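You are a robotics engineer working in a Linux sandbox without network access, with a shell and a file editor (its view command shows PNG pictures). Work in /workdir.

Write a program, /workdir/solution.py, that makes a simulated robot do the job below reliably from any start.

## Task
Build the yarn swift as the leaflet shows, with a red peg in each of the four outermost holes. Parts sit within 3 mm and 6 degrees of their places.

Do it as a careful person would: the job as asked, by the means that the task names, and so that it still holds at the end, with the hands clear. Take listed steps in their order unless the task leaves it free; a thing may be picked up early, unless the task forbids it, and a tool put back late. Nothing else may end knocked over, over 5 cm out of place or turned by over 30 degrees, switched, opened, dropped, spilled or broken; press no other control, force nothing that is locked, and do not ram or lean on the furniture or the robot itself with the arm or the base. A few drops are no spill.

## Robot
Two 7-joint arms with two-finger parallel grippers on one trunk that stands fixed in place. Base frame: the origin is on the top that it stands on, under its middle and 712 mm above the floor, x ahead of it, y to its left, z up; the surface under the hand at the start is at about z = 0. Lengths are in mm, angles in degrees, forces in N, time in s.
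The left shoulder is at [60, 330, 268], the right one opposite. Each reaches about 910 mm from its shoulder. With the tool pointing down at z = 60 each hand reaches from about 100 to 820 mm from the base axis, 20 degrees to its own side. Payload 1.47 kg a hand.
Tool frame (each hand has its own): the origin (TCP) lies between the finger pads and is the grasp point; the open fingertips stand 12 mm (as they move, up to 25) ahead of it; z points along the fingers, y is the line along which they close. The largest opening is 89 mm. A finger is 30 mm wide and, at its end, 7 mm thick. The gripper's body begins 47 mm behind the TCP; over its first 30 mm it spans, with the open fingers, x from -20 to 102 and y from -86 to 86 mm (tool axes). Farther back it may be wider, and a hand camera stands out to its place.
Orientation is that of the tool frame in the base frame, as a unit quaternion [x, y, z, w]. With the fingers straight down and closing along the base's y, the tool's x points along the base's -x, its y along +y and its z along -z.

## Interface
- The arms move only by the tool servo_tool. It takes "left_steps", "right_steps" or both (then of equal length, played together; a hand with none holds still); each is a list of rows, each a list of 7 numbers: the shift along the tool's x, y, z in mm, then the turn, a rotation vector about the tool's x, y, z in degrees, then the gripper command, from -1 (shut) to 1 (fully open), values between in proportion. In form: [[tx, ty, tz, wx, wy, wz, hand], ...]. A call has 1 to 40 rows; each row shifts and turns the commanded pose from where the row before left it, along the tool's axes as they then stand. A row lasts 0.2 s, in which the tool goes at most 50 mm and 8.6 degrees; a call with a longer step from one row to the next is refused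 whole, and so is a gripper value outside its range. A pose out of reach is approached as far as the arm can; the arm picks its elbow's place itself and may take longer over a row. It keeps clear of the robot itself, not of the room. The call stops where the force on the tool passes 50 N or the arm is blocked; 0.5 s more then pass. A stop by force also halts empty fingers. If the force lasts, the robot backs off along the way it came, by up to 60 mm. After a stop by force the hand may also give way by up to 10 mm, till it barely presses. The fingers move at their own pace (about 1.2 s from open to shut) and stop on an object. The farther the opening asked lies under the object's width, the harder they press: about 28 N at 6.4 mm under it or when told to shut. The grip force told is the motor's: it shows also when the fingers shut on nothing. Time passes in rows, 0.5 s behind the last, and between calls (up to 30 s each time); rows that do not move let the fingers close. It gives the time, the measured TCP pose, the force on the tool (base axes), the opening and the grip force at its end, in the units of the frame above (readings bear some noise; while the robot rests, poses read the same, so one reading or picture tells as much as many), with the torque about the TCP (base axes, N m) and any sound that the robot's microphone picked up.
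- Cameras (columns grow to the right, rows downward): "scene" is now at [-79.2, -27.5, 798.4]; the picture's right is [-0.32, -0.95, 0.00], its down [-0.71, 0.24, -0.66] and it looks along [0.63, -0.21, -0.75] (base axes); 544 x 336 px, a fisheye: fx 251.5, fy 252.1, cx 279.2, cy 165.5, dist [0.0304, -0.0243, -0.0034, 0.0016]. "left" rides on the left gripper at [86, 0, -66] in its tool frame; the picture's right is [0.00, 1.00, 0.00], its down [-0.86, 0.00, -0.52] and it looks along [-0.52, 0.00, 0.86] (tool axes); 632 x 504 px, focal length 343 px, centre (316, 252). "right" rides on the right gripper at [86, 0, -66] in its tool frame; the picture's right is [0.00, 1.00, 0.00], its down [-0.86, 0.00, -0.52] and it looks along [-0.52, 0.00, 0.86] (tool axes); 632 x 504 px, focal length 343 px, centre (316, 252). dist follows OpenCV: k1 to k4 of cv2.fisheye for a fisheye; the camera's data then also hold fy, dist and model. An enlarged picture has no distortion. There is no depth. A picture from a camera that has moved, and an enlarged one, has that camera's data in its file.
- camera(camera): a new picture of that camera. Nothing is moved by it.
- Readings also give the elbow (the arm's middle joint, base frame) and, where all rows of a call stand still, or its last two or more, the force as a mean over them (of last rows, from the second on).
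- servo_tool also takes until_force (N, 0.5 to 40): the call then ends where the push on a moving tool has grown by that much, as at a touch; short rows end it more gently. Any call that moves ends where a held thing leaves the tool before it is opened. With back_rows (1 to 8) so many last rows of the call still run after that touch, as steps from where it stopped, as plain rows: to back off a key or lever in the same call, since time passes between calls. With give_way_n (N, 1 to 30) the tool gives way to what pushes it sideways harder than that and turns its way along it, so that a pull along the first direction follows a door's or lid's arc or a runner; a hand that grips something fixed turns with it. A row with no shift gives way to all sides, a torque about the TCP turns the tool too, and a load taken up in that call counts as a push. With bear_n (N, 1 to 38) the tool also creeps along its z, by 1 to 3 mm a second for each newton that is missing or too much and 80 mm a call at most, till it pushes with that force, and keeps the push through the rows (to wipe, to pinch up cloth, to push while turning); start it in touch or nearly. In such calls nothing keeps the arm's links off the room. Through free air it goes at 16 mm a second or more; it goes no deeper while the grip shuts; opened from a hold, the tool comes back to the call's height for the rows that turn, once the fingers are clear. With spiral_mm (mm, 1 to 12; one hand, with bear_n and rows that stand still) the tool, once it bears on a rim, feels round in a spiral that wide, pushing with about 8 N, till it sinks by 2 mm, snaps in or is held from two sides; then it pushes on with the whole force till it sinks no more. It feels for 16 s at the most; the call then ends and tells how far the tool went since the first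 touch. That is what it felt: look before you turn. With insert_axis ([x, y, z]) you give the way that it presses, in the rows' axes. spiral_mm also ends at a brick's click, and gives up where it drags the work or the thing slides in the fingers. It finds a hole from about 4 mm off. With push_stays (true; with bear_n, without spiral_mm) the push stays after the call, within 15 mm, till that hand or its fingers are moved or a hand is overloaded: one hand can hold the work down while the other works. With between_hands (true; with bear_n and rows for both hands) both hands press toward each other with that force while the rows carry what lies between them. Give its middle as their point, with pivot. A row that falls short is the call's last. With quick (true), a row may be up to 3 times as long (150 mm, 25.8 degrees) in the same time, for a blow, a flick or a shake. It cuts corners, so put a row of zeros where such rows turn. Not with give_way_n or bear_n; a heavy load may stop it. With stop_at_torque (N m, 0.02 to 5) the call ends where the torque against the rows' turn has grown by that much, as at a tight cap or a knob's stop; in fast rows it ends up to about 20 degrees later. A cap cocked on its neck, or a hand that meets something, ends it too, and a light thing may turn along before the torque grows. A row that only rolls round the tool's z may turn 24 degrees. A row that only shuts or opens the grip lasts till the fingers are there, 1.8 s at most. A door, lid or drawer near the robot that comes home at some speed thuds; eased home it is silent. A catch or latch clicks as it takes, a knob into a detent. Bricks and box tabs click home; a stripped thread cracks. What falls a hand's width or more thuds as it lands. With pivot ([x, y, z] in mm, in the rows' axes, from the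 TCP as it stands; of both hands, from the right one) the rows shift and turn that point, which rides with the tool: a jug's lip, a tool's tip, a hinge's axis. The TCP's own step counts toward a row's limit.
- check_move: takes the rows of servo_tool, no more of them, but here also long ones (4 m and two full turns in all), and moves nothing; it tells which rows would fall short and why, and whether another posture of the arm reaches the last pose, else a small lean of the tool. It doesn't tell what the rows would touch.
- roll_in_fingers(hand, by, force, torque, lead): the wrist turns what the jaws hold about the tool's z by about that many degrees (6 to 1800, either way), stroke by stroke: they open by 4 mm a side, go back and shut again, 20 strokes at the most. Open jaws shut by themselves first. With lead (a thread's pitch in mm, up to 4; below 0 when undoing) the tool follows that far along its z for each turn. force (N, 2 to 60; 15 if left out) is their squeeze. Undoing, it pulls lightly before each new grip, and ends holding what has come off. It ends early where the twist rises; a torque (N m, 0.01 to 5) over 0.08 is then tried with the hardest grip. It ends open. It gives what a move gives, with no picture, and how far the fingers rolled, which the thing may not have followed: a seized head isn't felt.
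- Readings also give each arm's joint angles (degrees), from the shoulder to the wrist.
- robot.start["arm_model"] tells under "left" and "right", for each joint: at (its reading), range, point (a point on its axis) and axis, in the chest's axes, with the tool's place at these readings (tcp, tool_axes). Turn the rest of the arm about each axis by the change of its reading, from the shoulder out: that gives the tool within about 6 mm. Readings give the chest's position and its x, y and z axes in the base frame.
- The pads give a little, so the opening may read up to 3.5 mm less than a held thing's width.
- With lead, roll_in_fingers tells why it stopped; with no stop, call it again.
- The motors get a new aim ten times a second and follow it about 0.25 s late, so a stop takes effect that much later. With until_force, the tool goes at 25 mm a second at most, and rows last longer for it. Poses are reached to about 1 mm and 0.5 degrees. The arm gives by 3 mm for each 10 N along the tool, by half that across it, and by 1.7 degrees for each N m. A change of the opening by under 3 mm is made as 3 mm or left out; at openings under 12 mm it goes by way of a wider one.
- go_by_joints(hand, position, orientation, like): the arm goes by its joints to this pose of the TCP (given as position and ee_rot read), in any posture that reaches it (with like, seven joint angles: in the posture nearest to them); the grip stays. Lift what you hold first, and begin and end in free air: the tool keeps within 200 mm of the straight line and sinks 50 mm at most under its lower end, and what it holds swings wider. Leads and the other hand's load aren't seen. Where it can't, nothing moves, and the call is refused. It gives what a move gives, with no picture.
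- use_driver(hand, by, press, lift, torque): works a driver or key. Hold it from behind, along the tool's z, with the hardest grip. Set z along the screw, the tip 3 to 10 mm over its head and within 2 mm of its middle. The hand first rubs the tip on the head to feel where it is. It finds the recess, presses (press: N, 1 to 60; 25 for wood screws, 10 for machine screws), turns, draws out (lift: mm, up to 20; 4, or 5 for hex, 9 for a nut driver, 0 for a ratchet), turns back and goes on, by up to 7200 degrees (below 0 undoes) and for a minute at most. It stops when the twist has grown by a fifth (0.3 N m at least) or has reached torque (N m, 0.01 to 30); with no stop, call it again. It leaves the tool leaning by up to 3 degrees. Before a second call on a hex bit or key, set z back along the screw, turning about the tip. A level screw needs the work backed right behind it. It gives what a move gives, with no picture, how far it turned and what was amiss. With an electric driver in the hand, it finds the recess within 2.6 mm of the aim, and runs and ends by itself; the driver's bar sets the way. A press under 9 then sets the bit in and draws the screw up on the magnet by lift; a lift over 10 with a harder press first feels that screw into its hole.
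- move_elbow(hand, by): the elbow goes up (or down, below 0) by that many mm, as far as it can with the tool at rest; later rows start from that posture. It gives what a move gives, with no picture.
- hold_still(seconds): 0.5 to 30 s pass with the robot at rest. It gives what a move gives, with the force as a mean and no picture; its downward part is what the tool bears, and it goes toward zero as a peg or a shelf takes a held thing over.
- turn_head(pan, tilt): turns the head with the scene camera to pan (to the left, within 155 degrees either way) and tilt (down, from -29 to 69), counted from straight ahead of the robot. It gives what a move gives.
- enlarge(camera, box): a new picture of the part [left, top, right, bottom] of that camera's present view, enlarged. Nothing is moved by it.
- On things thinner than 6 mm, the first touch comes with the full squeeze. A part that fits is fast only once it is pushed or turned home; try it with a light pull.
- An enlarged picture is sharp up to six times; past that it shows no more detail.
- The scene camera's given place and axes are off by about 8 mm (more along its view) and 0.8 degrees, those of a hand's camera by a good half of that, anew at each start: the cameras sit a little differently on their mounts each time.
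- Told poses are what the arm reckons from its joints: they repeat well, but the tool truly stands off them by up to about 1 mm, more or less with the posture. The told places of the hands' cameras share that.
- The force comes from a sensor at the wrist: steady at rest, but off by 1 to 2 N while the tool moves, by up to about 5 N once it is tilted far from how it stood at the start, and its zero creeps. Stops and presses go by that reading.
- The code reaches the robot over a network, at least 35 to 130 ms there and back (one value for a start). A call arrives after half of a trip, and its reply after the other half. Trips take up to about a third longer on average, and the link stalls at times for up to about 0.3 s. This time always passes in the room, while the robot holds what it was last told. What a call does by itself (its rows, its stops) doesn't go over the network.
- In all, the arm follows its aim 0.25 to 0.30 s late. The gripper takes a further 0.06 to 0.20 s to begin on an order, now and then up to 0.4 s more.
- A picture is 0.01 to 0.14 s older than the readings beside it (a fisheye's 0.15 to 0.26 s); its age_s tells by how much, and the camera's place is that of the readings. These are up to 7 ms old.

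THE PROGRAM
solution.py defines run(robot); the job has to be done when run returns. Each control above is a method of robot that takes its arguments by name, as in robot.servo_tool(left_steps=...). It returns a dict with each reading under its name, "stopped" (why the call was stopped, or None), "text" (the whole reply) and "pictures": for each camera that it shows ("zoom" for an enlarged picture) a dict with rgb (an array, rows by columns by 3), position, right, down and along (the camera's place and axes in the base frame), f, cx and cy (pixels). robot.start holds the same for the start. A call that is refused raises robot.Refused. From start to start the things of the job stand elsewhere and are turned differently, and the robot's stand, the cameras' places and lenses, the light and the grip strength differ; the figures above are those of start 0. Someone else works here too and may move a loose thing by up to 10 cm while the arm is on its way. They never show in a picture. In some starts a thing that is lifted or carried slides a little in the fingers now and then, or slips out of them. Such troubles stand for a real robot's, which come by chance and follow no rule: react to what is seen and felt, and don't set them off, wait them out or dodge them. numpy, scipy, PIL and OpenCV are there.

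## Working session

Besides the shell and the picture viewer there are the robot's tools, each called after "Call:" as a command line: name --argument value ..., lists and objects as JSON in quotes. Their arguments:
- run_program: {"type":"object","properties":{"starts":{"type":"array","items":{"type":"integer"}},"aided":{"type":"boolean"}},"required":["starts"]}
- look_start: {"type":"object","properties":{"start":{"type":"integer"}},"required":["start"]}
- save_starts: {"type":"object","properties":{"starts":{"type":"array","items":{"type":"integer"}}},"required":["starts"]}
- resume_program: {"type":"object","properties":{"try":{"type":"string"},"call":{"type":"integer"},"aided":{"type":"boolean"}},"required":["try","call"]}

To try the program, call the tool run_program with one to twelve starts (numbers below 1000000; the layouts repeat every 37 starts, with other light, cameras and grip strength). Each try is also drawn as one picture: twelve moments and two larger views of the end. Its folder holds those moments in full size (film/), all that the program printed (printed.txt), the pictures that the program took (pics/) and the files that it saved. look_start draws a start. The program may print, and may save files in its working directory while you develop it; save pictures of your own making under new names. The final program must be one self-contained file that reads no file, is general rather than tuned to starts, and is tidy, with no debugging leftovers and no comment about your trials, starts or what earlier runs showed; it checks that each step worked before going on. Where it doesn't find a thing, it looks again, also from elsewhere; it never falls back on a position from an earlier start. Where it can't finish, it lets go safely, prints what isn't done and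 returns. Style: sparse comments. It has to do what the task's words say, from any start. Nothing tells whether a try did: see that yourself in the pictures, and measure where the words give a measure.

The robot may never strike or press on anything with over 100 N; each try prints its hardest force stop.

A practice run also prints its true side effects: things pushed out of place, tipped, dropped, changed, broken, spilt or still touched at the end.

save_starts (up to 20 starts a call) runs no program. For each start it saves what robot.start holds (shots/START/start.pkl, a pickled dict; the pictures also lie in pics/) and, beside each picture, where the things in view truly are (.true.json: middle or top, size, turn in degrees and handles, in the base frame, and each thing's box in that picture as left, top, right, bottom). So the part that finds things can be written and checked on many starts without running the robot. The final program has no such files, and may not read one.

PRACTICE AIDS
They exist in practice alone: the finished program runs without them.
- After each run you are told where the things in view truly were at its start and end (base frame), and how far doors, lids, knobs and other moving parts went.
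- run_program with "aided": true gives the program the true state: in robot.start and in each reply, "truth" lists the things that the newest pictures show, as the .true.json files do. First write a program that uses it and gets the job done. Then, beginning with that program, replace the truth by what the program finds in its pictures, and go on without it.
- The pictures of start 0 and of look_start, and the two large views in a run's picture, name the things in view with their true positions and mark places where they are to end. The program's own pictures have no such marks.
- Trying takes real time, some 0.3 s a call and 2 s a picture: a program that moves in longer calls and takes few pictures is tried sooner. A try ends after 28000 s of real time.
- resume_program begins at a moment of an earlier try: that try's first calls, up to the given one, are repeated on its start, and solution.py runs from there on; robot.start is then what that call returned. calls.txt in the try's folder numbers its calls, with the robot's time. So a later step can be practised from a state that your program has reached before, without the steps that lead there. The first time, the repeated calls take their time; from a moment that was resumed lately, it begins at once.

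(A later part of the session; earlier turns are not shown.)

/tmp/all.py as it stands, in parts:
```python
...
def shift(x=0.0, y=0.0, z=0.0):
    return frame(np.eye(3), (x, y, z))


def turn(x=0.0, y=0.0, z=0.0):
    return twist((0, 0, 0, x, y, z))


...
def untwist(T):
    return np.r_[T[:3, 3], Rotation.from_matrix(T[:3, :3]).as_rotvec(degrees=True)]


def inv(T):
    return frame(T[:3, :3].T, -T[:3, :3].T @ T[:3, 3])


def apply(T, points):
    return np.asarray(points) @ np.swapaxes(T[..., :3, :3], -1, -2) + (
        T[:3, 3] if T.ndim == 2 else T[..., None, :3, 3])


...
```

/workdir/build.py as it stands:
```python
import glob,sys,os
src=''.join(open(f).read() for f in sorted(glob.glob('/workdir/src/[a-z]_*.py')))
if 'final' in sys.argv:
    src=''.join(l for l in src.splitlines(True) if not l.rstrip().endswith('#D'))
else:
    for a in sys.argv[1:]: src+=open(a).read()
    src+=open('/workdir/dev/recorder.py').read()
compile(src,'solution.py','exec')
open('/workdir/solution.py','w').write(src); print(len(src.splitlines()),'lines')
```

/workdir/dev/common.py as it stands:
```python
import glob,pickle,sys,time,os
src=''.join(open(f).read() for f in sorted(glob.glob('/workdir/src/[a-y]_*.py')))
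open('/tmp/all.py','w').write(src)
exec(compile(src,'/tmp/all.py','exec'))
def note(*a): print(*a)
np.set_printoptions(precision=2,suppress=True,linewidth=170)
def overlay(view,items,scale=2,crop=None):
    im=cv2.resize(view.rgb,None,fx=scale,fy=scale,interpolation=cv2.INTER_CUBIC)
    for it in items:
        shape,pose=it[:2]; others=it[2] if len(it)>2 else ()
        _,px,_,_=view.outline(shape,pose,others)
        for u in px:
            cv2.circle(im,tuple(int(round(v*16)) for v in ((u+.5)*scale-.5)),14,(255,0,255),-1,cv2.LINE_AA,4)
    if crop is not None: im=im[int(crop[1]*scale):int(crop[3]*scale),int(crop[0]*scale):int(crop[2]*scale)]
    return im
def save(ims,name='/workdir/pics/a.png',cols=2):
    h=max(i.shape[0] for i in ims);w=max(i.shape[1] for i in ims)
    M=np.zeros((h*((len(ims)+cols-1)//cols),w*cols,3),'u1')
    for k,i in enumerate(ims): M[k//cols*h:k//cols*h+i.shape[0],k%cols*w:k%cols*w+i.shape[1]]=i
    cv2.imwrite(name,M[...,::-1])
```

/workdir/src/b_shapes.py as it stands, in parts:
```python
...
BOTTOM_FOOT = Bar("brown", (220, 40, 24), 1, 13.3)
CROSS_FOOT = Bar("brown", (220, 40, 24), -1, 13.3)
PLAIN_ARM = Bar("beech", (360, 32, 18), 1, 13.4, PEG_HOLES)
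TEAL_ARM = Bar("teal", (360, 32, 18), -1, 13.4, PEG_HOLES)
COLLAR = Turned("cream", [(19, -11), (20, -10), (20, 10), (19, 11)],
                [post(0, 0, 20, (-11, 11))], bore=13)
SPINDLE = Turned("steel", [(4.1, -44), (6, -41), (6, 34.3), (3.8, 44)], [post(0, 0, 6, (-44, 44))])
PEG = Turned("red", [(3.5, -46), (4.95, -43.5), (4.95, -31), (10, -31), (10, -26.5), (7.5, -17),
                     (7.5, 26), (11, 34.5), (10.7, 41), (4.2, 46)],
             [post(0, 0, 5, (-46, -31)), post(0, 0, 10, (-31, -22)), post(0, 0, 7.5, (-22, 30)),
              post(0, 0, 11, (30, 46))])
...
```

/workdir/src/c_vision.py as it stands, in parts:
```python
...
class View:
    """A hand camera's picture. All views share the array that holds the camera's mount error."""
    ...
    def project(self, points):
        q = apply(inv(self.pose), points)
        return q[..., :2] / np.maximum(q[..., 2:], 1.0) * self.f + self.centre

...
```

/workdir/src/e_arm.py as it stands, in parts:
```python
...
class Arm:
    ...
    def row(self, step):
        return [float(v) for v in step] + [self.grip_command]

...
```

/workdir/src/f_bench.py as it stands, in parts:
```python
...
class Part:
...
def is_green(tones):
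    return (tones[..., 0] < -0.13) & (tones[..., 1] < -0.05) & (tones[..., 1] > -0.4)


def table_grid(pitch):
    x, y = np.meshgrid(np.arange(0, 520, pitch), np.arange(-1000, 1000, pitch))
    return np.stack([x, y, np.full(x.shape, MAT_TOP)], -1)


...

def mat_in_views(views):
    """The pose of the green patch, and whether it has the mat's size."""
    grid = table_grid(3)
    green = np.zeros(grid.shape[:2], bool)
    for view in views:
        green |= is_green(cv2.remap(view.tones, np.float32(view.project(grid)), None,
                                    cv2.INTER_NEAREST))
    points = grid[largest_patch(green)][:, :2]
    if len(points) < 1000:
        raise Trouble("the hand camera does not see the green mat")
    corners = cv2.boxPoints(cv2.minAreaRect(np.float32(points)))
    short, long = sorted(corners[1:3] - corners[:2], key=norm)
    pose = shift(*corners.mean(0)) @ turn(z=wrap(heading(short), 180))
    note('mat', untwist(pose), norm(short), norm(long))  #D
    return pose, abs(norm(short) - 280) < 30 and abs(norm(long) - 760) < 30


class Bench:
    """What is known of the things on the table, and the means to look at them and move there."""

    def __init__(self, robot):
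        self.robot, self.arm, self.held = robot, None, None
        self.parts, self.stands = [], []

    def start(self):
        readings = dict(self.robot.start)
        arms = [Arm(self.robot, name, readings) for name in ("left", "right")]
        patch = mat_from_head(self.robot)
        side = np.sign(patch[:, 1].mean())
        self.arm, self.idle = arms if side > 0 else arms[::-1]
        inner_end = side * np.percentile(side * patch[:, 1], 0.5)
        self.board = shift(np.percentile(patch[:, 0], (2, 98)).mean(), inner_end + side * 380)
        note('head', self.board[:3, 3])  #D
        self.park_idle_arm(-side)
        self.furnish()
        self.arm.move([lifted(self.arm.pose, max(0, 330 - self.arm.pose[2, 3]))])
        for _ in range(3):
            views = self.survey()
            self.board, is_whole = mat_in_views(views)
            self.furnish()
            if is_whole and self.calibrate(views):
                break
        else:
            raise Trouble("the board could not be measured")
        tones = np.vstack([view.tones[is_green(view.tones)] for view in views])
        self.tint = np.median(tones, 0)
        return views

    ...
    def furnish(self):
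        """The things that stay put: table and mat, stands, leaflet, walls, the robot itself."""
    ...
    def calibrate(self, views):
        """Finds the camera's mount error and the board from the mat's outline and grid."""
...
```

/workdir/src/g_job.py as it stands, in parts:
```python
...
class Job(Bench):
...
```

```bash
cd /workdir && cut -c1-230 runs/011_start0/log.txt | head -60
```

```text
[3 2] head [ 285. -400.    0.]
[18 27] mat [ 283.5 -401.5    0.     0.     0.     0. ] 296.99994 752.9999
[28 44] cal [-2.05 -1.28 -6.2  -0.38  0.4  -0.74 -2.71 -0.73  0.    0.    0.    0.55] [ 280.79 -402.23    0.      0.      0.      0.55] [0.5487421324601048, 0.2651330652068706]
[28 44] cal [-1.85  1.1  -4.26 -0.54  0.06 -0.24  1.18  1.58  0.    0.    0.   -0.03] [ 284.68 -399.92    0.      0.      0.     -0.03] [0.5661117080020616, 0.639358790607409]
[28 44] track bottom foot [0, 1, 2, 3] 0.51 [-0.89 -0.09 -0.13  0.07  0.23 -0.28] TRUE [285.0, -400.0, 18.0] yaw -90.0 tilt 0 err [18.8 -0.  -0.1]
[28 44] track spindle [0, 1, 2, 3] 0.51 [-3.86  2.29  0.    0.    0.    0.  ] TRUE [255.0, -100.0, 50.0] yaw -90.0 tilt 0 err [16.   2.4  0. ]
[28 44] track peg [0, 1, 2, 3] 0.29 [0.56 0.05 0.   0.   0.   0.  ] TRUE [345.0, -630.0, 53.0] yaw -90.0 tilt 0 err [-69.9   0.1   0. ]
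[28 44] track peg [0, 1, 2, 3] 0.41 [-0.07 -2.    0.    0.    0.    0.  ] TRUE [345.0, -630.0, 53.0] yaw -90.0 tilt 0 err [19.5 -2.   0. ]
[28 44] track peg [0, 1, 2, 3] 0.46 [ 0.41 -1.38  0.    0.    0.    0.  ] TRUE [345.0, -630.0, 53.0] yaw -90.0 tilt 0 err [-70.1 -86.3   0. ]
[28 44] track peg [0, 1, 2, 3] 0.37 [-0.42 -2.39  0.    0.    0.    0.  ] TRUE [345.0, -630.0, 53.0] yaw -90.0 tilt 0 err [ 19.1 -87.3   0. ]
[28 44] find cross foot 0.55
[28 44] track cross foot [0, 1, 2, 3] 0.94 [ 0.76 -1.24  0.96 -0.77 -2.22  0.12] TRUE [365.0, -140.0, 18.0] yaw -90.0 tilt 0 err [-0.2  0.2 -0.5]
[28 44] find collar 0.68
[28 44] track collar [0, 1, 2, 3] 0.72 [ 1.34  0.24 -0.99  0.32 -0.85 -0.02] TRUE [223.0, -325.0, 17.0] yaw -18.0 tilt 0 err [-0.3  0.1  0. ]
[28 44] find plain arm 0.72
[28 44] track plain arm [0, 1, 2, 3] 0.89 [ 1.5  -0.73  1.66  0.32 -0.31 -0.37] TRUE [150.0, -205.0, 15.0] yaw -90.0 tilt 0 err [-0.7  0.5 -0.4]
[28 44] find teal arm 0.53
[28 44] track teal arm [0, 1, 2, 3] 0.93 [ 0.5   1.89  0.37 -0.94  0.22  0.5 ] TRUE [150.0, -595.0, 15.0] yaw -90.0 tilt 0 err [-0.3 -0.1 -0.3]
[28 44] find peg 0.72
[28 44] track peg [0, 1, 2, 3] 0.63 [-0.15 -0.03  0.   -0.   -0.   -0.  ] TRUE [345.0, -630.0, 53.0] yaw -90.0 tilt 0 err [-0.9 -0.4 -3.4]
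[28 44] find peg 0.69
[28 44] track peg [0, 1, 2, 3] 0.70 [-0.86 -0.46  0.03  0.    0.    0.  ] TRUE [345.0, -630.0, 53.0] yaw -90.0 tilt 0 err [ -1.3 -86.1  -1.1]
[28 44] find peg 0.71
[28 44] track peg [0, 1, 2, 3] 0.65 [-0.46  0.   -0.01  0.    0.   -0.  ] TRUE [345.0, -630.0, 53.0] yaw -90.0 tilt 0 err [-90.6  -0.5  -3.2]
[28 44] ===== cross foot
[29 44] plan cross foot 7.1 1 24 30 [ 25.76 338.69  31.85  64.28   0.14   0.24] [-19.16 212.66  32.26  18.85  -0.    -0.  ] z 81.85470748703305
[33 64] track cross foot [7] 0.91 [ 0.12 -0.34  0.09  0.07 -0.02 -0.11] TRUE [365.0, -140.0, 18.0] yaw -90.0 tilt 0 err [-0.1 -0.1 -0.4]
[35 66] track cross foot [8] 0.91 [ 0.03 -0.    0.32 -0.05 -0.66 -0.03] TRUE [365.0, -140.0, 18.0] yaw -90.0 tilt 0 err [-0.  -0.1 -0.1]
[37 71] shut 40.0 40.0 [ 0.01  0.03 -0.44 -0.13  0.16  0.25]
[39 73] held cross foot [9] 0.90 [-0.03 -0.07  0.2   0.13 -0.03 -0.22] TRUE [365.0, -141.0, 48.0] yaw -90.0 tilt 0 err [-0.3  0.1 -0.1]
[42 80] held cross foot [10, 11] 0.92 [-0.09 -0.04  0.17  0.37  0.04 -0.06] TRUE [304.0, -399.0, 67.0] yaw 180.0 tilt 1 err [-0.6 -0.6 -0.5]
[42 80] base bottom foot 0.43 [ 0.61 -0.08 -0.21 -0.07 -0.23  0.28] TRUE [285.0, -400.0, 18.0] yaw -90.0 tilt 0 err [19.4 -0.1 -0.3]
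[42 80] align [  1.05  -0.69 -21.86] [-0.68 -0.21  0.41]
[45 83] held cross foot [12, 13] 0.93 [-0.03  0.12 -0.05 -0.24 -0.04  0.1 ] TRUE [305.0, -400.0, 45.0] yaw -180.0 tilt 0 err [-0.5  0.  -0.8]
[45 83] base bottom foot 0.00 [ 0.04 -0.   -0.36  0.    0.   -0.03] TRUE [285.0, -400.0, 18.0] yaw -90.0 tilt 0 err [19.4 -0.1 -0.7]
[45 83] align [-0.13 -0.14  0.08] [ 0.03  0.09 -0.1 ]
[46 85]    .servo_tool stopped in row 5 (right hand): the force on the tool changed by as much as was asked; the commanded pose now lies on the row's line, as far along as the tool got   [261.8, -399.9, 53.8] [0.4, 0.2, 0.3] 40.0
[46 85] lowered True [ 0.1   0.1  23.32]
[48 85] held cross foot [14, 15] 0.91 [ 0.08 -0.12 -0.03  0.95  0.01 -0.  ] TRUE [305.0, -400.0, 40.0] yaw -180.0 tilt 0 err [-0.3  0.3 -0.3]
[48 85] base after [-0.12 -0.02 -0.61 -0.37 -0.61  0.07] TRUE [285.0, -400.0, 18.0] yaw -90.0 tilt 0 err [19.3 -0.1 -1.3]
[51 88] track cross foot [16] 0.28 [-1.81 -0.91  0.32 -0.02 -0.09  0.36] TRUE [305.0, -400.0, 28.0] yaw 180.0 tilt 5 err [ -2.4  -1.  -10.4]
[52 89] ===== spindle
[53 89] plan spindle 0.0 1 24 50 [ 47.75 313.91  83.    -2.78  -0.     0.  ] [-15.99 254.39  86.31   0.93  -0.    -0.  ] z 133.0
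[57 95] track spindle [17] 0.29 [2.12 1.07 0.   0.   0.   0.  ] TRUE [255.0, -100.0, 50.0] yaw -90.0 tilt 0 err [18.1  3.4  0. ]
[57 95] TROUBLE the spindle has moved
[72 111] track bottom foot [18, 19, 20, 21] 0.55 [-0.84 -0.09  0.43  0.08  0.31 -0.04] 
[72 111] track cross foot [18, 19, 20, 21] 0.47 [-0.39 -1.35  3.26 -0.17  1.28  1.02] TRUE [305.0, -400.0, 28.0] yaw 180.0 tilt 5 err [-1.  -1.4 -7.4]
[72 111] track spindle [18, 19, 20, 21] 0.49 [-0.7   0.18  0.    0.    0.    0.  ] 
[72 111] track collar [18, 19, 20, 21] 0.74 [-0.09  0.11  0.15  0.33 -0.82 -0.02] TRUE [223.0, -325.0, 17.0] yaw -19.0 tilt 0 err [-0.3  0.2  0.2]
[72 111] track plain arm [18, 19, 20, 21] 0.89 [-0.06 -0.11  0.1   0.07 -0.07 -0.05] TRUE [150.0, -205.0, 15.0] yaw -90.0 tilt 0 err [-0.7  0.4 -0.3]
[72 111] track teal arm [18, 19, 20, 21] 0.90 [-0.25 -0.04 -0.22 -0.04 -0.16  0.1 ] TRUE [150.0, -595.0, 15.0] yaw -90.0 tilt 0 err [-0.6 -0.1 -0.5]
[72 111] track peg [18, 19, 20, 21] 0.70 [-0.12  0.29 -0.    0.   -0.   -0.  ] TRUE [345.0, -630.0, 53.0] yaw -90.0 tilt 0 err [-1.  -0.1 -3.4]
[72 111] track peg [18, 19, 20, 21] 0.71 [-0.12  0.14 -0.    0.    0.   -0.  ] TRUE [345.0, -715.0, 53.0] yaw -90.0 tilt 0 err [-1.4 -1.  -1.1]
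[72 111] track peg [18, 19, 20, 21] 0.41 [0.15 0.02 0.   0.   0.   0.  ] TRUE [255.0, -715.0, 53.0] yaw -90.0 tilt 0 err [20.1 -1.3  0. ]
[72 111] track peg [18, 19, 20, 21] 0.66 [-0.25  0.07 -0.01 -0.    0.    0.  ] TRUE [255.0, -630.0, 53.0] yaw -90.0 tilt 0 err [-0.9 -0.4 -3.3]
[72 111] find peg 0.69
[72 111] track peg [18, 19, 20, 21] 0.71 [-0.24  0.09 -0.    0.   -0.    0.  ] TRUE [255.0, -715.0, 53.0] yaw -90.0 tilt 0 err [-1.3 -0.5 -4.4]
[73 111] plan spindle 0.0 1 24 50 [ 47.87 313.58  83.    -2.9   -0.     0.  ] [-16.31 254.39  89.56   2.27  -0.    -0.  ] z 133.0
[77 123] track spindle [22] 0.21 [ 0.84 -0.9   0.    0.    0.    0.  ] TRUE [255.0, -100.0, 50.0] yaw -90.0 tilt 0 err [16.1  1.7  0. ]
[77 123] TROUBLE the spindle has moved
```

```bash
cd /workdir && python - <<'EOF'
s=open('/workdir/src/f_bench.py').read()
a=s.index('def mat_in_views'); b=s.index('class Bench')
s=s[:a]+'''def mat_in_views(views):
    """The pose that covers most green, and the share of the mat that is seen green there."""
    grid, found = table_grid(4), []
    for yaw in range(-10, 11):
        turned = shift(265) @ turn(z=yaw) @ shift(-265)
        green = np.zeros(grid.shape[:2], bool)
        for view in views:
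            pixels = np.float32(view.project(apply(turned, grid)))
            green |= is_green(cv2.remap(view.tones, pixels, None, cv2.INTER_NEAREST))
        share = cv2.blur(cv2.blur(np.float32(green), (71, 191)), (5, 5))
        centre = apply(turned, grid.reshape(-1, 3)[share.argmax()])
        found.append((shift(*centre[:2]) @ turn(z=yaw), share.max()))
    return max(found, key=lambda result: result[1])


'''+s[b:]
s=s.replace('''            self.board, is_whole = mat_in_views(views)
            self.furnish()
            if is_whole and self.calibrate(views):''','''            self.board, share = mat_in_views(views)
            note('mat', untwist(self.board), share)  #D
            self.furnish()
            if share > 0.65 and self.calibrate(views):''')
s=s.replace("self.board = shift(np.percentile(patch[:, 0], (2, 98)).mean(), inner_end + side * 380)","self.board = shift(np.percentile(patch[:, 0], 1) + 135, inner_end + side * 380)")
open('/workdir/src/f_bench.py','w').write(s)
EOF
cat >> dev/common.py <<'EOF'
SHAPES={'cross foot':CROSS_FOOT,'collar':COLLAR,'plain arm':PLAIN_ARM,'teal arm':TEAL_ARM,'peg':PEG,'spindle':SPINDLE,'bottom foot':BOTTOM_FOOT}
def moved(a, b): return np.r_[b[:3, 3] - a[:3, 3], untwist(b @ inv(a))[3:]]
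def truth(*a): return ''
def load(run):
    f=open(glob.glob(f'/workdir/runs/{run}/views.pkl')[0],'rb'); R=[]
    try:
        while 1: R.append(pickle.load(f))
    except EOFError: pass
    return R
def mkview(r,mount=None):
    v=View(dict(r['pic'],rgb=cv2.imdecode(r['png'],1)),r['mount'] if mount is None else mount,r['tool'][:3,3],r['opening']); v.id=r['id']; return v
class FakeRobot:
    start=pickle.load(open('/workdir/shots/1/start.pkl','rb'))
    class Refused(Exception): pass
    def check_move(s,**k): return dict(text='every row is in reach')
def mkjob(r):
    rob=FakeRobot(); j=Job(rob); rd=dict(r['readings']); j.arm=Arm(rob,r['arm'],rd); j.idle=Arm(rob,'left' if r['arm']=='right' else 'right',rd)
    j.arm.mount_error[:]=r['mount']; j.board=r['board']; j.tint=r['tint']; j.furnish()
    if hasattr(j,'list_parts'): j.list_parts()
    else: j.parts=[Part(n,SHAPES[n]) for n,_ in r['parts']]
    for p,(n,P) in zip(j.parts,r['parts']): p.pose=P
    if r['held'] is not None: j.held=j.parts[r['held']]; j.in_hand=r['in_hand']
    return j
EOF
cat > dev/t_cal.py <<'EOF'
exec(open('/workdir/dev/common.py').read())
for s in (1,2,3,5,10,12,14,16,19,22,26,30):
    D=pickle.load(open(f'runs/008_start{s}/data.pkl','rb'))
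    j=Job(FakeRobot()); j.arm=j.idle=Arm(j.robot,D[1]['cam'],D[1]['state']); j.go=lambda e:False
    V=[View(d['pic'],j.arm.mount_error,d['state'][d['cam']+'_position'],89) for d in D if d['tag'] in('survey','cal')]
    t=time.time(); j.board,sh=mat_in_views(V[:4]); print(s,untwist(j.board),sh,time.time()-t)
    j.calibrate(V)
EOF
python dev/t_cal.py; python build.py
```

```text
1 [ 263.53 -256.01    0.      0.      0.     -1.  ] 0.7959325 0.19660067558288574
cal [-0.18 -2.46 -2.01  0.06 -0.39 -0.02  1.58  5.76  0.    0.    0.    1.02] [ 265.21 -250.29    0.      0.      0.      0.02] [0.6934670769812016, 0.6630244005651371]
2 [ 265.93 -348.07    0.      0.      0.     -1.  ] 0.7576875 0.1827383041381836
cal [ 0.71 -4.39 -6.75 -0.25  0.27  0.63 -0.63 -2.2   0.    0.    0.    1.  ] [ 265.25 -350.26    0.      0.      0.      0.  ] [0.668209355033473, 0.5488027157443074]
3 [ 268. -348.    0.    0.    0.    0.] 0.8260866 0.17563343048095703
cal [-1.24  2.55  8.17  0.43  0.43  0.58 -3.15 -2.14  0.    0.    0.    0.  ] [ 264.85 -350.14    0.      0.      0.      0.  ] [0.6529664595747648, 0.7206640696975599]
5 [ 268. -348.    0.    0.    0.    0.] 0.77655923 0.17543315887451172
cal [ 1.25  0.06 -4.66 -0.15  0.23  0.12 -3.29 -2.45  0.    0.    0.   -0.04] [ 264.71 -350.45    0.      0.      0.     -0.04] [0.7390667421061058, 0.6507936794382284]
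10 [264. 260.   0.   0.   0.   0.] 0.83353734 0.1781299114227295
cal [ -0.19   1.5    2.29   0.18   0.26  -0.37   1.07 -11.12   0.     0.     0.    -0.04] [265.07 248.88   0.     0.     0.    -0.04] [0.6839018352955718, 0.7212117317805321]
12 [ 268. -152.    0.    0.    0.    0.] 0.7168439 0.1748218536376953
cal [ 0.5   2.07  4.05  0.23 -0.07 -0.01 -3.53  1.38  0.    0.    0.   -0.09] [ 264.47 -150.62    0.      0.      0.     -0.09] [0.6182537679566217, 0.5540181477452749]
14 [ 268. -252.    0.    0.    0.    0.] 0.77354175 0.17250919342041016
cal [ 0.21  1.42  0.39  0.3   0.09 -0.21 -3.18  1.87  0.    0.    0.   -0.01] [ 264.82 -250.13    0.      0.      0.     -0.01] [0.7616149378322498, 0.6115797773378253]
16 [ 257.86 -351.93    0.      0.      0.     -1.  ] 0.79193866 0.17156004905700684
cal [ 0.61 -5.15 -0.23  0.25 -0.07  0.05  6.34  1.76  0.    0.    0.    0.96] [ 264.23 -350.28    0.      0.      0.     -0.04] [0.5953524642142252, 0.6145523756874158]
19 [ 269.86 -352.14    0.      0.      0.     -1.  ] 0.8212905 0.18841218948364258
cal [ 3.74  0.96  7.87 -0.02 -0.07 -0.19 -4.96  1.81  0.    0.    0.    1.02] [ 264.92 -350.25    0.      0.      0.      0.02] [0.6300515471178421, 0.6239267454275029]
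22 [ 268. -252.    0.    0.    0.    0.] 0.8194912 0.17617344856262207
cal [-1.56 -2.42  6.16 -0.44  0.19  0.01 -2.5   2.27  0.    0.    0.   -0.03] [ 265.5  -249.73    0.      0.      0.     -0.03] [0.7027408462368592, 0.672583407297647]
26 [ 268. -256.    0.    0.    0.    0.] 0.81078094 0.17736530303955078
cal [ 1.71  1.74 -0.04  0.37  0.22 -0.26 -3.17  6.    0.    0.    0.    0.03] [ 264.83 -250.      0.      0.      0.      0.03] [0.6031431828403719, 0.6817929555862688]
30 [ 264. -144.    0.    0.    0.    0.] 0.7463933 0.17058277130126953
cal [ 2.05 -1.98 -4.98 -0.11  0.43  0.01  0.69 -5.89  0.    0.    0.   -0.02] [ 264.69 -149.89    0.      0.      0.     -0.02] [0.6168918507773916, 0.5389214801018322]
1301 lines
```

Call:
run_program --starts '[0]' --aided true

```text
start 0: the program ran to its end; ended at 416 s after 296 calls; force stops 0; side effects: none; picture: runs/012_start0/film.png
truly, at the start (base frame, mm): swift cross foot middle [365.0, -140.0, 18.0], turned -90.0 degrees; swift collar middle [223.0, -325.0, 17.0], turned -18.0 degrees; plain swift arm middle [150.0, -205.0, 15.0], turned -90.0 degrees; teal swift arm middle [150.0, -595.0, 15.0], turned -90.0 degrees; swift peg middle [255.0, -630.0, 53.0], turned -90.0 degrees; swift peg middle [255.0, -715.0, 53.0], turned -90.0 degrees; swift peg middle [345.0, -630.0, 53.0], turned -90.0 degrees; swift peg middle [345.0, -715.0, 53.0], turned -90.0 degrees; jute pouch middle [635.0, -143.0, 310.0], turned -90.0 degrees; sealed crayon case middle [625.0, 87.0, 422.0], turned -90.0 degrees; twine roll middle [624.0, -383.0, 322.0], turned -90.0 degrees; twine roll middle [624.0, -383.0, 246.0], turned -90.0 degrees; paper towel roll middle [590.0, 383.0, 302.0], turned 90.0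 degrees; yarn swift leaflet middle [510.0, -400.0, 133.0], turned -90.0 degrees
truly, at the end (base frame, mm): swift cross foot middle [286.0, -400.0, 18.0], turned 180.0 degrees; swift spindle middle [285.0, -400.0, 54.0], turned -120.0 degrees; swift collar middle [285.0, -399.0, 41.0], turned -39.0 degrees; plain swift arm middle [285.0, -399.0, 61.0], turned 138.0 degrees; teal swift arm middle [284.0, -399.0, 79.0], turned 117.0 degrees; swift peg middle [172.0, -521.0, 52.0], turned -104.0 degrees; swift peg middle [151.0, -257.0, 15.0], turned 81.0 degrees; swift peg middle [345.0, -715.0, 53.0], turned -90.0 degrees; paper towel roll middle [590.0, 383.0, 302.0], turned 90.0 degrees; jute pouch middle [635.0, -143.0, 310.0], turned -90.0 degrees; sealed crayon case middle [625.0, 87.0, 422.0], turned -90.0 degrees; left socket flap middle [578.0, 350.0, 4.0], turned to -0.0 degrees (shut 0.0, open 95.0); yarn swift leaflet middle [510.0, -400.0, 133.0], turned -90.0 degrees; twine roll middle [624.0, -447.0, 322.0], turned -90.0 degrees; big clear tub middle [624.0, -447.0, 296.0], turned -90.0 degrees
truly, parts that move: left socket flap turns from 0 (shut) to 95 (open) degrees: -0 at the start, -0 to -0 on the way, -0 at the end
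CRASH 3, in run
    job.build()
    ~~~~~~~~~^^
  File "solution.py", line 1224, in build
    *grip, chosen = self.plan(part, [seat])
    ^^^^^^^^^^^^^
TypeError: cannot unpack non-iterable NoneType object
```

```bash
cd /workdir && cat > lg.sh <<'EOF'
#!/bin/bash
# compact log view: lg.sh RUN [from-regex] [lines]
sed -n "/${2:-.}/,\$p" runs/$1/log.txt | sed -E -e 's/\.0([], ])/\1/g' -e 's/  +/ /g' -e 's/\[ /[/g' -e 's/ \]/]/g' -e 's/the force on the tool changed by as much as was asked; the commanded pose now lies on the row.s line, as far along as the tool got/TOUCH/' -e 's/stopped in row ([0-9]+) \((left|right) hand\):/r\1/' -e 's/the held thing left the tool;[^[]*/LEFT THE TOOL /' -e 's/, / /g' | cut -c1-${W:-190} | head -${3:-60}
EOF
chmod +x lg.sh; ./lg.sh 012_start0 "===== cross" 105
```

```text
[28 44] ===== cross foot
[29 44] plan cross foot 7.6 1 24 30 [25.33 341.11 32.02 64.8 0.2 0.88] [-21.09 198.76 32.19 21.05 -0. -0.] z 82.01884927190613
[33 60] track cross foot [7] 0.68 [-2.33 0.87 -0.04 0.03 -0.5 -0.06] TRUE [365 -140 18] yaw -90 tilt 0 err [0.6 -0.2 -0.6]
[35 63] track cross foot [8] 0.91 [-0.02 4.06 0. 0.13 -0.43 -0.] TRUE [365 -140 18] yaw -90 tilt 0 err [0.5 3.8 -0.6]
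[37 68] shut 40 40 [0.02 0.16 0.14 0.02 -0.11 -0.07]
[39 70] held cross foot [9] 0.89 [-0.14 0.33 0.13 -0.17 -0.03 -0.16] TRUE [366 -140 48] yaw -90 tilt 0 err [0.2 3.7 -0.2]
[42 77] held cross foot [10 11] 0.92 [-0.14 0. 0.14 0.37 -0.01 -0.04] TRUE [285 -402 67] yaw -180 tilt 0 err [3.7 -0.3 -0.8]
[42 77] base bottom foot 0.92 [0.13 0.61 -0.52 -0.07 0.56 0.13] TRUE [285 -400 18] yaw -90 tilt 0 err [3.5 -0.9 -0.7]
[42 77] align [-0.21 1.33 -21.92] [-0.32 -0.18 -0.18]
[45 82] held cross foot [12 13] 0.93 [0.05 0.02 -0.09 -0.21 0.03 0.01] TRUE [285 -400 44] yaw -180 tilt 0 err [3.4 -0.1 -0.4]
[45 82] base bottom foot 0.40 [0.04 0.96 -0.37 0. 0. 0.07] TRUE [285 -400 18] yaw -90 tilt 0 err [3.5 0. -1.1]
[45 82] align [0.11 0.12 0.27] [0.01 0.19 -0.11]
[46 86] .servo_tool r20 TOUCH [246.2 -400.1 32.1] [-0.9 0.6 2.2] 40.0
[46 86] lowered True [0.5 -0.4 1.63]
[48 86] held cross foot [14 15] 0.91 [-0.03 0.05 0.14 -0.05 -0.34 0.05] TRUE [285 -401 18] yaw -180 tilt 0 err [3.8 0.5 -0.6]
[48 86] base after [0.23 -0.38 -0.05 -0.07 0.35 0.07] TRUE [285 -400 18] yaw -90 tilt 0 err [3.7 -0.4 -1.1]
[51 90] track cross foot [16] 0.91 [0.3 -0.84 0.62 0.05 0.04 0.06] TRUE [285 -401 18] yaw -180 tilt 0 err [3.8 0.2 -0.5]
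[52 91] ===== spindle
[53 91] plan spindle 0 1 24 50 [49.1 302.8 83. -4.01 -0. 0.] [-17.19 239.62 86.53 2.4 -0. -0.] z 133.0
[57 97] track spindle [17] 0.80 [0.05 3.46 0. 0. 0. 0.] TRUE [255 -100 50] yaw -90 tilt 0 err [3.2 2.3 0.]
[59 100] track spindle [18] 0.80 [0.34 -0.08 0. 0. 0. 0.] TRUE [255 -100 50] yaw -90 tilt 0 err [3.6 2.2 0.]
[61 104] shut 11.9 12 [-0.06 0.86 0.4 0. 0. -0.06]
[63 106] held spindle [19] 0.83 [0.07 0.57 0. 0.19 -0.24 0.] TRUE [255 -101 100] yaw -90 tilt 0 err [3.6 2.6 -0.5]
[66 111] held spindle [20 21] 0.81 [-0.55 -0.06 0.52 -0.04 0.29 0.] TRUE [286 -399 99] yaw -150 tilt 0 err [3. -1.4 -0.6]
[66 111] base cross foot 0.93 [-0.25 -1.52 0.23 -0.05 -0.04 -0.07] TRUE [285 -401 18] yaw -180 tilt 0 err [3.6 -1.3 -0.2]
[66 111] align [-0.5 -1.62 -21.62] [0.45 0.13 -0.33]
[69 114] held spindle [22 23] 0.70 [0.88 0.14 -0.76 -0.18 -0.4 -0.] TRUE [285 -401 77] yaw -150 tilt 0 err [4.3 -1.6 0.3]
[69 114] base cross foot 0.80 [0.62 -0.23 0.83 0. 0. -0.03] TRUE [285 -401 18] yaw -180 tilt 0 err [4.2 -1.6 0.6]
[69 114] align [0.17 -0.09 0.25] [-0.18 -0.32 0.11]
[70 119] lowered False [0.5 0. 0.65]
[72 119] held spindle [24 25] 0.79 [-1.93 -0.08 0.96 0.02 -0.6 0.] TRUE [286 -401 54] yaw -150 tilt 0 err [1.9 -1. -0.7]
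[72 119] base after [0.15 0.1 -0.38 -0.26 -0.49 -0.19] TRUE [285 -401 18] yaw -180 tilt 0 err [4.3 -1.5 0.2]
[75 122] track spindle [26] 0.72 [0.52 -0. 0. 0. 0. 0.] TRUE [286 -401 54] yaw -150 tilt 0 err [3.7 -1.6 0.6]
[76 123] ===== collar
[77 123] plan collar 1.9 1 24 30 [0.85 166.69 36.85 -3.21 3.1 12.87] [-17.54 241.85 61.54 2.66 -0.7 14.98] z 66.84566186525686
[81 128] track collar [27] 0.85 [1.21 0.91 -0.2 -0.82 0.65 -0.] TRUE [223 -325 17] yaw -19 tilt 0 err [4.2 -0.8 -0.3]
[83 131] track collar [28] 0.87 [-0.1 0.13 0.07 -0.89 1.19 0.01] TRUE [223 -325 17] yaw -19 tilt 0 err [4.1 -0.7 -0.3]
[85 135] shut 38 40 [-0.12 0.01 -0.2 0.15 0.06 0.15]
[87 137] held collar [29] 0.00 [0.37 0.6 0.52 -0.69 -0.43 0.19] TRUE [222 -326 47] yaw -19 tilt 0 err [5.1 -0. -0.7]
[90 140] held collar [30 31] 0.00 [-0.12 -0.04 0.13 -0.09 -0.21 0.03] TRUE [285 -400 135] yaw -32 tilt 1 err [4.6 -2.1 -0.8]
[90 140] base cross foot 0.85 [-0.06 0.15 -1.34 0. 0. 0.05] TRUE [285 -401 18] yaw -180 tilt 0 err [4.1 -1.4 -0.8]
[90 140] align [-0.49 -0.3 -22.99] [0.06 0.16 0.04]
[93 144] held collar [32 33] 0.00 [0.04 -0. -0.04 0.09 0.13 -0.02] TRUE [284 -401 112] yaw -32 tilt 0 err [4.6 -1.2 -1.4]
[93 144] base cross foot 0.80 [0.91 -0.52 1.03 0. 0. 0.02] TRUE [285 -401 18] yaw -180 tilt 0 err [5.1 -1.9 0.3]
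[93 144] align [1.46 -0.69 1.7] [0.05 -0.26 0.04]
[96 146] held collar [34 35] 0.00 [-0.03 -0.01 0.03 0.03 -0.03 -0.01] TRUE [286 -401 114] yaw -32 tilt 0 err [3.9 -1.9 -1.3]
[96 146] base cross foot 0.77 [0.96 -0.28 1.4 0. 0. -0.06] TRUE [285 -401 18] yaw -180 tilt 0 err [6. -2.2 1.7]
[96 146] align [1.15 -0.3 0.93] [0.01 -0.28 -0.03]
[99 149] held collar [36 37] 0.00 [0.03 0.03 -0.05 0.06 -0.04 -0.01] TRUE [287 -401 115] yaw -32 tilt 1 err [4.5 -1.7 -0.6]
[99 149] base cross foot 0.77 [-0.21 0.2 0.36 0. 0. -0.] TRUE [285 -401 18] yaw -180 tilt 0 err [5.8 -2. 2.]
[99 149] align [-0.8 -0.3 -0.34] [-0.09 0.27 0.]
[102 151] held collar [38 39] 0.00 [-0.04 -0.01 0.04 -0.06 0.02 0.02] TRUE [287 -402 115] yaw -32 tilt 1 err [3.9 -1.8 -1.1]
[102 151] base cross foot 0.77 [0.59 -0.43 0.26 0. 0. 0.01] TRUE [285 -401 18] yaw -180 tilt 0 err [6.4 -2.4 2.3]
[102 151] align [0.43 0.36 0.35] [-0.03 0.27 0.01]
[104 162] lowered False [1.4 0.6 1.15]
[106 162] held collar [40 41] 0.00 [-1.15 -0. 0.29 0.2 -0.7 -0.04] TRUE [287 -401 44] yaw -36 tilt 0 err [4.1 -1.9 -0.5]
[106 162] base after [0.2 -0.83 -0.44 -0.17 0.3 0.06] TRUE [286 -401 18] yaw -180 tilt 0 err [5.6 -3.3 1.9]
[109 166] track collar [42] 0.80 [-0.49 0.73 -1.6 -0.05 -0.08 0.] TRUE [286 -401 41] yaw -40 tilt 0 err [4.9 -1.7 0.7]
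[110 167] ===== plain arm
[111 167] plan plain arm 10.5 1 24 30 [43.42 128.12 37.29 46.47 -21.88 20.36] [-13.22 212.02 85.56 -31.65 15.74 25.54] z 227.28721091256062
[115 175] track plain arm [43] 0.56 [-2.78 -2.27 -1.86 -0.35 -0.02 0.12] TRUE [150 -205 15] yaw -90 tilt 0 err [0.3 -3.8 -1.8]
[117 178] track plain arm [44] 0.56 [-0.08 -1.6 -1.11 -0.02 0.09 -0.] TRUE [150 -205 15] yaw -90 tilt 0 err [0.2 -5.4 -2.9]
[119 182] shut 31.9 32 [0.3 0.25 0.25 0.08 0.01 -0.28]
[121 184] held plain arm [45] 0.46 [0.79 -0.17 -1.46 -1.44 0.59 0.49] TRUE [151 -205 41] yaw -90 tilt 9 err [-0.3 -5.9 -3.]
[122 186] .servo_tool r3 LEFT THE TOOL [150.5 -245.4 124.2] [-0.2 0.8 1.1] 0.0
[122 186] TROUBLE r3 LEFT THE TOOL 
[137 204] track bottom foot [46 47 48 49] 0.89 [0.02 -1.9 0.49 0.14 -0.23 -0.2] 
[137 204] track cross foot [46 47 48 49] 0.84 [-2.43 1.49 -2.32 -0.1 -0.05 0.09] TRUE [286 -401 18] yaw -180 tilt 0 err [3. -0.9 -0.]
[137 204] track spindle [46 47 48 49] 0.78 [-0.41 0.79 0. 0. 0. 0.] TRUE [285 -401 54] yaw -148 tilt 0 err [4.3 -0.8 0.6]
[137 204] track collar [46 47 48 49] 0.84 [-2.05 0.74 -1.06 -0.08 0.09 -0.] TRUE [286 -401 41] yaw -40 tilt 0 err [2.8 -1. -0.4]
[137 204] track plain arm [46 47 48 49] 0.38 [-3.12 1.44 0.8 -0.28 0.36 -0.07] TRUE [155 -203 15] yaw -90 tilt 0 err [-7.4 -6.5 23.8]
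[137 204] track teal arm [46 47 48 49] 0.89 [-0.19 0.16 0.02 -0.05 0.3 0.08] TRUE [150 -595 15] yaw -90 tilt 0 err [3.1 -1.9 -0.4]
[137 204] track peg [46 47 48 49] 0.94 [0.07 0.21 0. 0. 0. 0.] TRUE [255 -630 53] yaw -90 tilt 0 err [3.5 -1.5 0.]
[137 204] track peg [46 47 48 49] 0.91 [-0.07 0.05 0. 0. 0. 0.] TRUE [345 -630 53] yaw -90 tilt 0 err [3.3 -1.3 0.]
[137 204] track peg [46 47 48 49] 0.92 [0.17 0.14 0. 0. 0. 0.] TRUE [255 -715 53] yaw -90 tilt 0 err [3.6 -1.4 0.]
[137 204] track peg [46 47 48 49] 0.90 [0.12 0.17 0. 0. 0. 0.] TRUE [345 -715 53] yaw -90 tilt 0 err [3.7 -1.1 0.]
[137 204] find plain arm 0.72
[137 204] track plain arm [46 47 48 49] 0.90 [-0.37 -0.38 -0.66 -0.31 -0.35 0.31] TRUE [155 -203 15] yaw -90 tilt 0 err [2.6 -1.2 -0.]
[138 204] plan plain arm 10.2 1 24 30 [42.06 131.85 36.05 48.19 -11.23 9.9] [-12.68 207.51 82.07 -32.1 7.97 12.71] z 226.04814465714196
[142 217] track plain arm [50] 0.71 [-2.79 1.02 -0.88 0.96 0.02 0.1] TRUE [155 -203 15] yaw -90 tilt 0 err [-0.1 -0.2 -0.9]
[144 221] track plain arm [51] 0.65 [-0.45 -1.41 -0.45 -0.24 -0.16 0.11] TRUE [155 -203 15] yaw -90 tilt 0 err [-0.6 -1.6 -1.4]
[146 225] shut 31.9 32 [0.27 -0.18 0.45 0.04 -0.12 -0.1]
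[148 227] held plain arm [52] 0.55 [4.01 0.36 -2.97 -0.04 0.95 0.62] TRUE [155 -202 48] yaw -89 tilt 5 err [0.1 2.8 -2.3]
[152 238] held plain arm [53 54] 0.56 [-0.1 -0.06 -0.37 -0.68 0.28 0.09] TRUE [288 -400 135] yaw 136 tilt 4 err [1. -1.8 -2.7]
[152 238] base cross foot 0.82 [-0.38 -0.64 -0.28 0.1 0.05 0.5] TRUE [286 -401 18] yaw -180 tilt 0 err [2.6 -1.6 -0.3]
[152 238] align [-0.37 -0.67 -22.62] [0.71 -0.42 0.38]
[155 241] held plain arm [55 56] 0.53 [0.37 0.12 0.36 -0.17 -0.26 0.12] TRUE [287 -401 112] yaw 137 tilt 3 err [1.6 -2.2 -2.9]
[155 241] base cross foot 0.87 [-0.4 -0.9 -0.76 0. 0. -0.6] TRUE [286 -401 18] yaw -180 tilt 0 err [2.2 -2.5 -1.1]
[155 241] align [-0.38 -0.34 -0.16] [-0.04 -0.18 -0.65]
[158 243] held plain arm [57 58] 0.53 [-0.02 0.07 -0.04 0.11 -0.09 0.01] TRUE [287 -402 112] yaw 136 tilt 3 err [1. -1.9 -3.6]
[158 243] base cross foot 0.87 [-0.28 -0.1 -0.05 0. 0. -0.01] TRUE [286 -401 18] yaw -180 tilt 0 err [1.9 -2.6 -1.1]
[158 243] align [-0.04 0.22 0.49] [-0.34 -0.28 0.37]
[159 251] lowered False [0.2 0.9 0.11]
[161 251] held plain arm [59 60] 0.56 [-0.43 -0.22 -0.64 0.11 0.24 -0.12] TRUE [287 -401 62] yaw 136 tilt 3 err [1.2 -1.6 -2.3]
[161 251] base after [0.09 0.43 -0.5 0.52 0.19 0.11] TRUE [286 -401 18] yaw -180 tilt 0 err [2. -2.2 -1.6]
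[164 255] track plain arm [61] 0.92 [2.14 -0.06 -0.31 -0. 0.28 0.69] TRUE [288 -401 61] yaw 136 tilt 0 err [2. -2.6 -1.4]
[165 256] ===== teal arm
[166 256] plan teal arm 7 1 24 30 [-67.76 246.26 32.73 -22.24 0.01 0.07] [-26.6 226.96 77.62 72.4 -0. -0.] z 172.7296519203765
[170 262] track teal arm [62] 0.93 [-3.63 -1.09 -0.18 0.06 -0.1 0.18] TRUE [150 -595 15] yaw -90 tilt 0 err [-0.5 -3. -0.6]
[172 265] track teal arm [63] 0.93 [0.07 -0.18 -0.13 0.07 0.15 0.03] TRUE [150 -595 15] yaw -90 tilt 0 err [-0.4 -3.2 -0.7]
[174 269] shut 31.9 32 [0.47 0.45 0.29 0.21 0.18 -0.37]
[176 271] held teal arm [64] 0.91 [0.23 0.43 -0.09 0.32 -0.04 0.05] TRUE [149 -595 46] yaw -90 tilt 0 err [-0.2 -3.3 -1.1]
[179 278] held teal arm [65 66] 0.92 [0.06 -0.11 0.27 0.13 -0.14 -0.03] TRUE [287 -406 130] yaw 45 tilt 0 err [2.8 2.7 -0.7]
[179 278] base plain arm 0.29 [-0.97 1.26 -0.15 0. -0.28 -0.04] TRUE [288 -401 61] yaw 136 tilt 0 err [1.1 -1.4 -1.6]
[179 278] align [-0.71 0.92 -20.85] [0.08 -0.2 0.13]
```

```bash
cd /workdir && ./lg.sh 012_start0 . 4;  ./lg.sh 012_start0 "===== teal" 75 | tail -n +10 | grep -v "track peg\|base " | head -40
```

```text
[3 2] head [310. -400. 0.]
[18 27] mat [276. -400. 0. 0. 0. 0.] 0.71841604
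[28 44] cal [-1.59 -2.44 -6.01 -0.59 0.22 -0.32 -7.82 -1.78 0. 0. 0. 0.09] [268.18 -401.78 0. 0. 0. 0.09] [0.5765593103194828 0.48326165824350165]
[28 44] track bottom foot [0 1 2 3] 0.88 [0.18 0.21 -0.2 0.07 -0.56 -0.13] TRUE [285 -400 18] yaw -90 tilt 0 err [3.4 -1.5 -0.2]
[182 281] held teal arm [67 68] 0.95 [-0.13 0.1 0.02 -0.84 -0.02 -0.01] TRUE [286 -406 110] yaw 46 tilt 1 err [3.2 3.6 -1.1]
[182 281] align [-0.98 -0.11 -0.5] [0.65 0.75 -0.39]
[185 283] held teal arm [69 70] 0.95 [0.29 0.05 -0.31 -0.27 0.13 0.03] TRUE [285 -406 109] yaw 45 tilt 0 err [3.3 3.1 -0.8]
[185 283] align [0.16 0.06 0.44] [0.35 0.49 0.13]
[186 286] .servo_tool r11 TOUCH [260.3 -431 115.3] [0 0.2 0.3] 31.9
[186 286] lowered True [0.5 -0.1 38.56]
[188 286] held teal arm [71 72] 0.94 [-0.28 -0.13 -0.07 1.19 0.13 0.02] TRUE [286 -406 98] yaw 45 tilt 1 err [2.6 3. -0.5]
[191 289] track teal arm [73] 0.35 [-2.59 2.15 0.12 -0.24 0.16 0.89] TRUE [286 -406 95] yaw 43 tilt 27 err [-0.1 5.3 -35.3]
[192 290] ===== peg
[193 290] plan peg 0 1 24 45 [-56.63 361.08 86. -3.28 -0. 0.] [-28.47 394.46 132.63 -0.8 -0. 0.] z 131.0
[201 304] shut 21.2 22 [-0.17 0.17 -0.4 -0.31 -0.08 -0.35]
[203 306] held peg [76] 0.89 [-0.47 0.02 0.17 0.66 -0.31 0.] TRUE [255 -630 98] yaw -90 tilt 1 err [1.4 -3.2 0.1]
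[206 310] held peg [77 78] 0.90 [0.42 -0.03 -0.39 0.06 -0.25 -0.] TRUE [403 -516 140] yaw -59 tilt 0 err [3.8 -2.4 -0.6]
[206 310] align [1.56 -0.79 -21.23] [-0.38 -0.21 -0.45]
[209 313] held peg [79 80] 0.93 [-0.02 -0.04 0.07 0.11 0.18 0.] TRUE [405 -516 119] yaw -60 tilt 0 err [3.1 -3.1 -0.4]
[209 313] align [0.12 0.16 -0.3] [0.17 -0.15 0.17]
[210 317] lowered False [0.4 -0.4 0.3]
[212 317] held peg [81 82] 0.93 [-0.01 0.06 -0.02 -0.06 -0.15 -0.] TRUE [406 -517 102] yaw -60 tilt 0 err [2.5 -2.6 -0.4]
[216 322] ===== peg
[217 322] plan peg 3.1 1 24 45 [-46.25 417.06 86. 1.34 -0.35 15.] [20.52 120.51 133.26 -5.03 1.31 14.94] z 176.0
[225 334] shut 21.5 22 [-0.31 0.51 0.3 0.05 -0.08 -0.42]
[227 336] held peg [86] 0.92 [-1.49 0.51 1.75 0.11 -0.13 -0.03] TRUE [345 -631 98] yaw -90 tilt 0 err [2.1 -2.6 -1.5]
[230 342] held peg [87 88] 0.92 [0.96 0.12 -0.21 -0.19 1.58 0.05] TRUE [168 -289 142] yaw -30 tilt 2 err [3.7 0.4 -1.1]
[230 342] align [0.64 -0.21 -22.41] [-0.46 1.32 -0.14]
[233 345] held peg [89 90] 0.92 [-0.06 0.03 0.05 -0.03 -0.13 0.01] TRUE [170 -289 120] yaw -30 tilt 0 err [4.1 0.1 -1.4]
[233 345] align [-1.5 0.48 -0.31] [0.08 0.21 0.16]
[236 347] held peg [91 92] 0.91 [0.05 -0.05 -0.05 0.09 -0.02 -0.03] TRUE [169 -289 120] yaw -30 tilt 0 err [3.2 0.8 -1.6]
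[236 347] align [0.54 -0.26 0.32] [0.07 -0.28 0.53]
[239 350] held peg [93 94] 0.90 [0.04 0.01 -0.01 -0. 0.11 0.] TRUE [169 -289 120] yaw -29 tilt 0 err [3.6 0.6 -1.5]
[239 350] align [0.13 0.08 0.4] [0.05 0.17 -0.12]
[240 353] lowered False [0.1 -0.3 0.4]
[242 353] held peg [95 96] 0.91 [-0.14 -0.01 0.17 0.02 0.26 -0.01] TRUE [169 -289 104] yaw -29 tilt 0 err [3.6 0.3 -1.9]
[246 358] ===== peg
[247 358] plan peg 0 1 24 45 [-62.78 434.52 86. 2.87 -0. -0.] [-59.29 222.17 132.63 0.03 -0. -0.] z 131.0
[255 372] shut 21.2 22 [0.5 -0.52 -0.2 0. -0. 0.16]
[257 374] held peg [100] 0.91 [-0.06 0.56 0.42 -0.11 -0.15 -0.] TRUE [254 -715 98] yaw -90 tilt 0 err [1.3 -4. -0.5]
[260 378] held peg [101 102] 0.93 [0.25 -0.04 -0.26 0.06 -0.08 0.] TRUE [172 -518 140] yaw -90 tilt 0 err [1.8 -3.5 -0.2]
[260 378] align [-0.36 -0.7 -21.57] [-0.06 0.04 0.11]
[263 381] held peg [103 104] 0.95 [-0.01 0.01 -0.02 -0.02 -0.05 -0.] TRUE [172 -518 119] yaw -90 tilt 0 err [1.5 -3.8 -0.9]
[263 381] align [0.09 -1.25 0.3] [-0.1 -0. 0.57]
```

```bash
cd /workdir && cat > dev/v.py <<'EOF'
# v.py RUN scale id id ... : views with the beliefs recorded at the next view drawn in (suffix ! for no overlay)
exec(open('/workdir/dev/common.py').read())
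R=load(sys.argv[1]); sc=float(sys.argv[2]); ims=[]
for a in sys.argv[3:]:
    i=int(a.rstrip('!')); r=R[i]; v=mkview(r)
    n=next((x for x in R[i+1:] if x['pic']['f']<400),R[-1])
    items=[] if a.endswith('!') else [(SHAPES[k],P) for k,P in n['parts'] if P is not None]
    items=[(s,P,[so.moved(Q) for t,Q in items if Q is not P for so in t.solids]) for s,P in items]
    im=overlay(v,items,sc); cv2.putText(im,str(i),(5,18),0,.6,(255,255,0),2); ims.append(im)
save(ims,cols=min(len(ims),int(1950/(632*sc))))
EOF
python dev/v.py 012_start0 0.75 12 13 34 35 44 45 56 66
```

```text
(no output)
```

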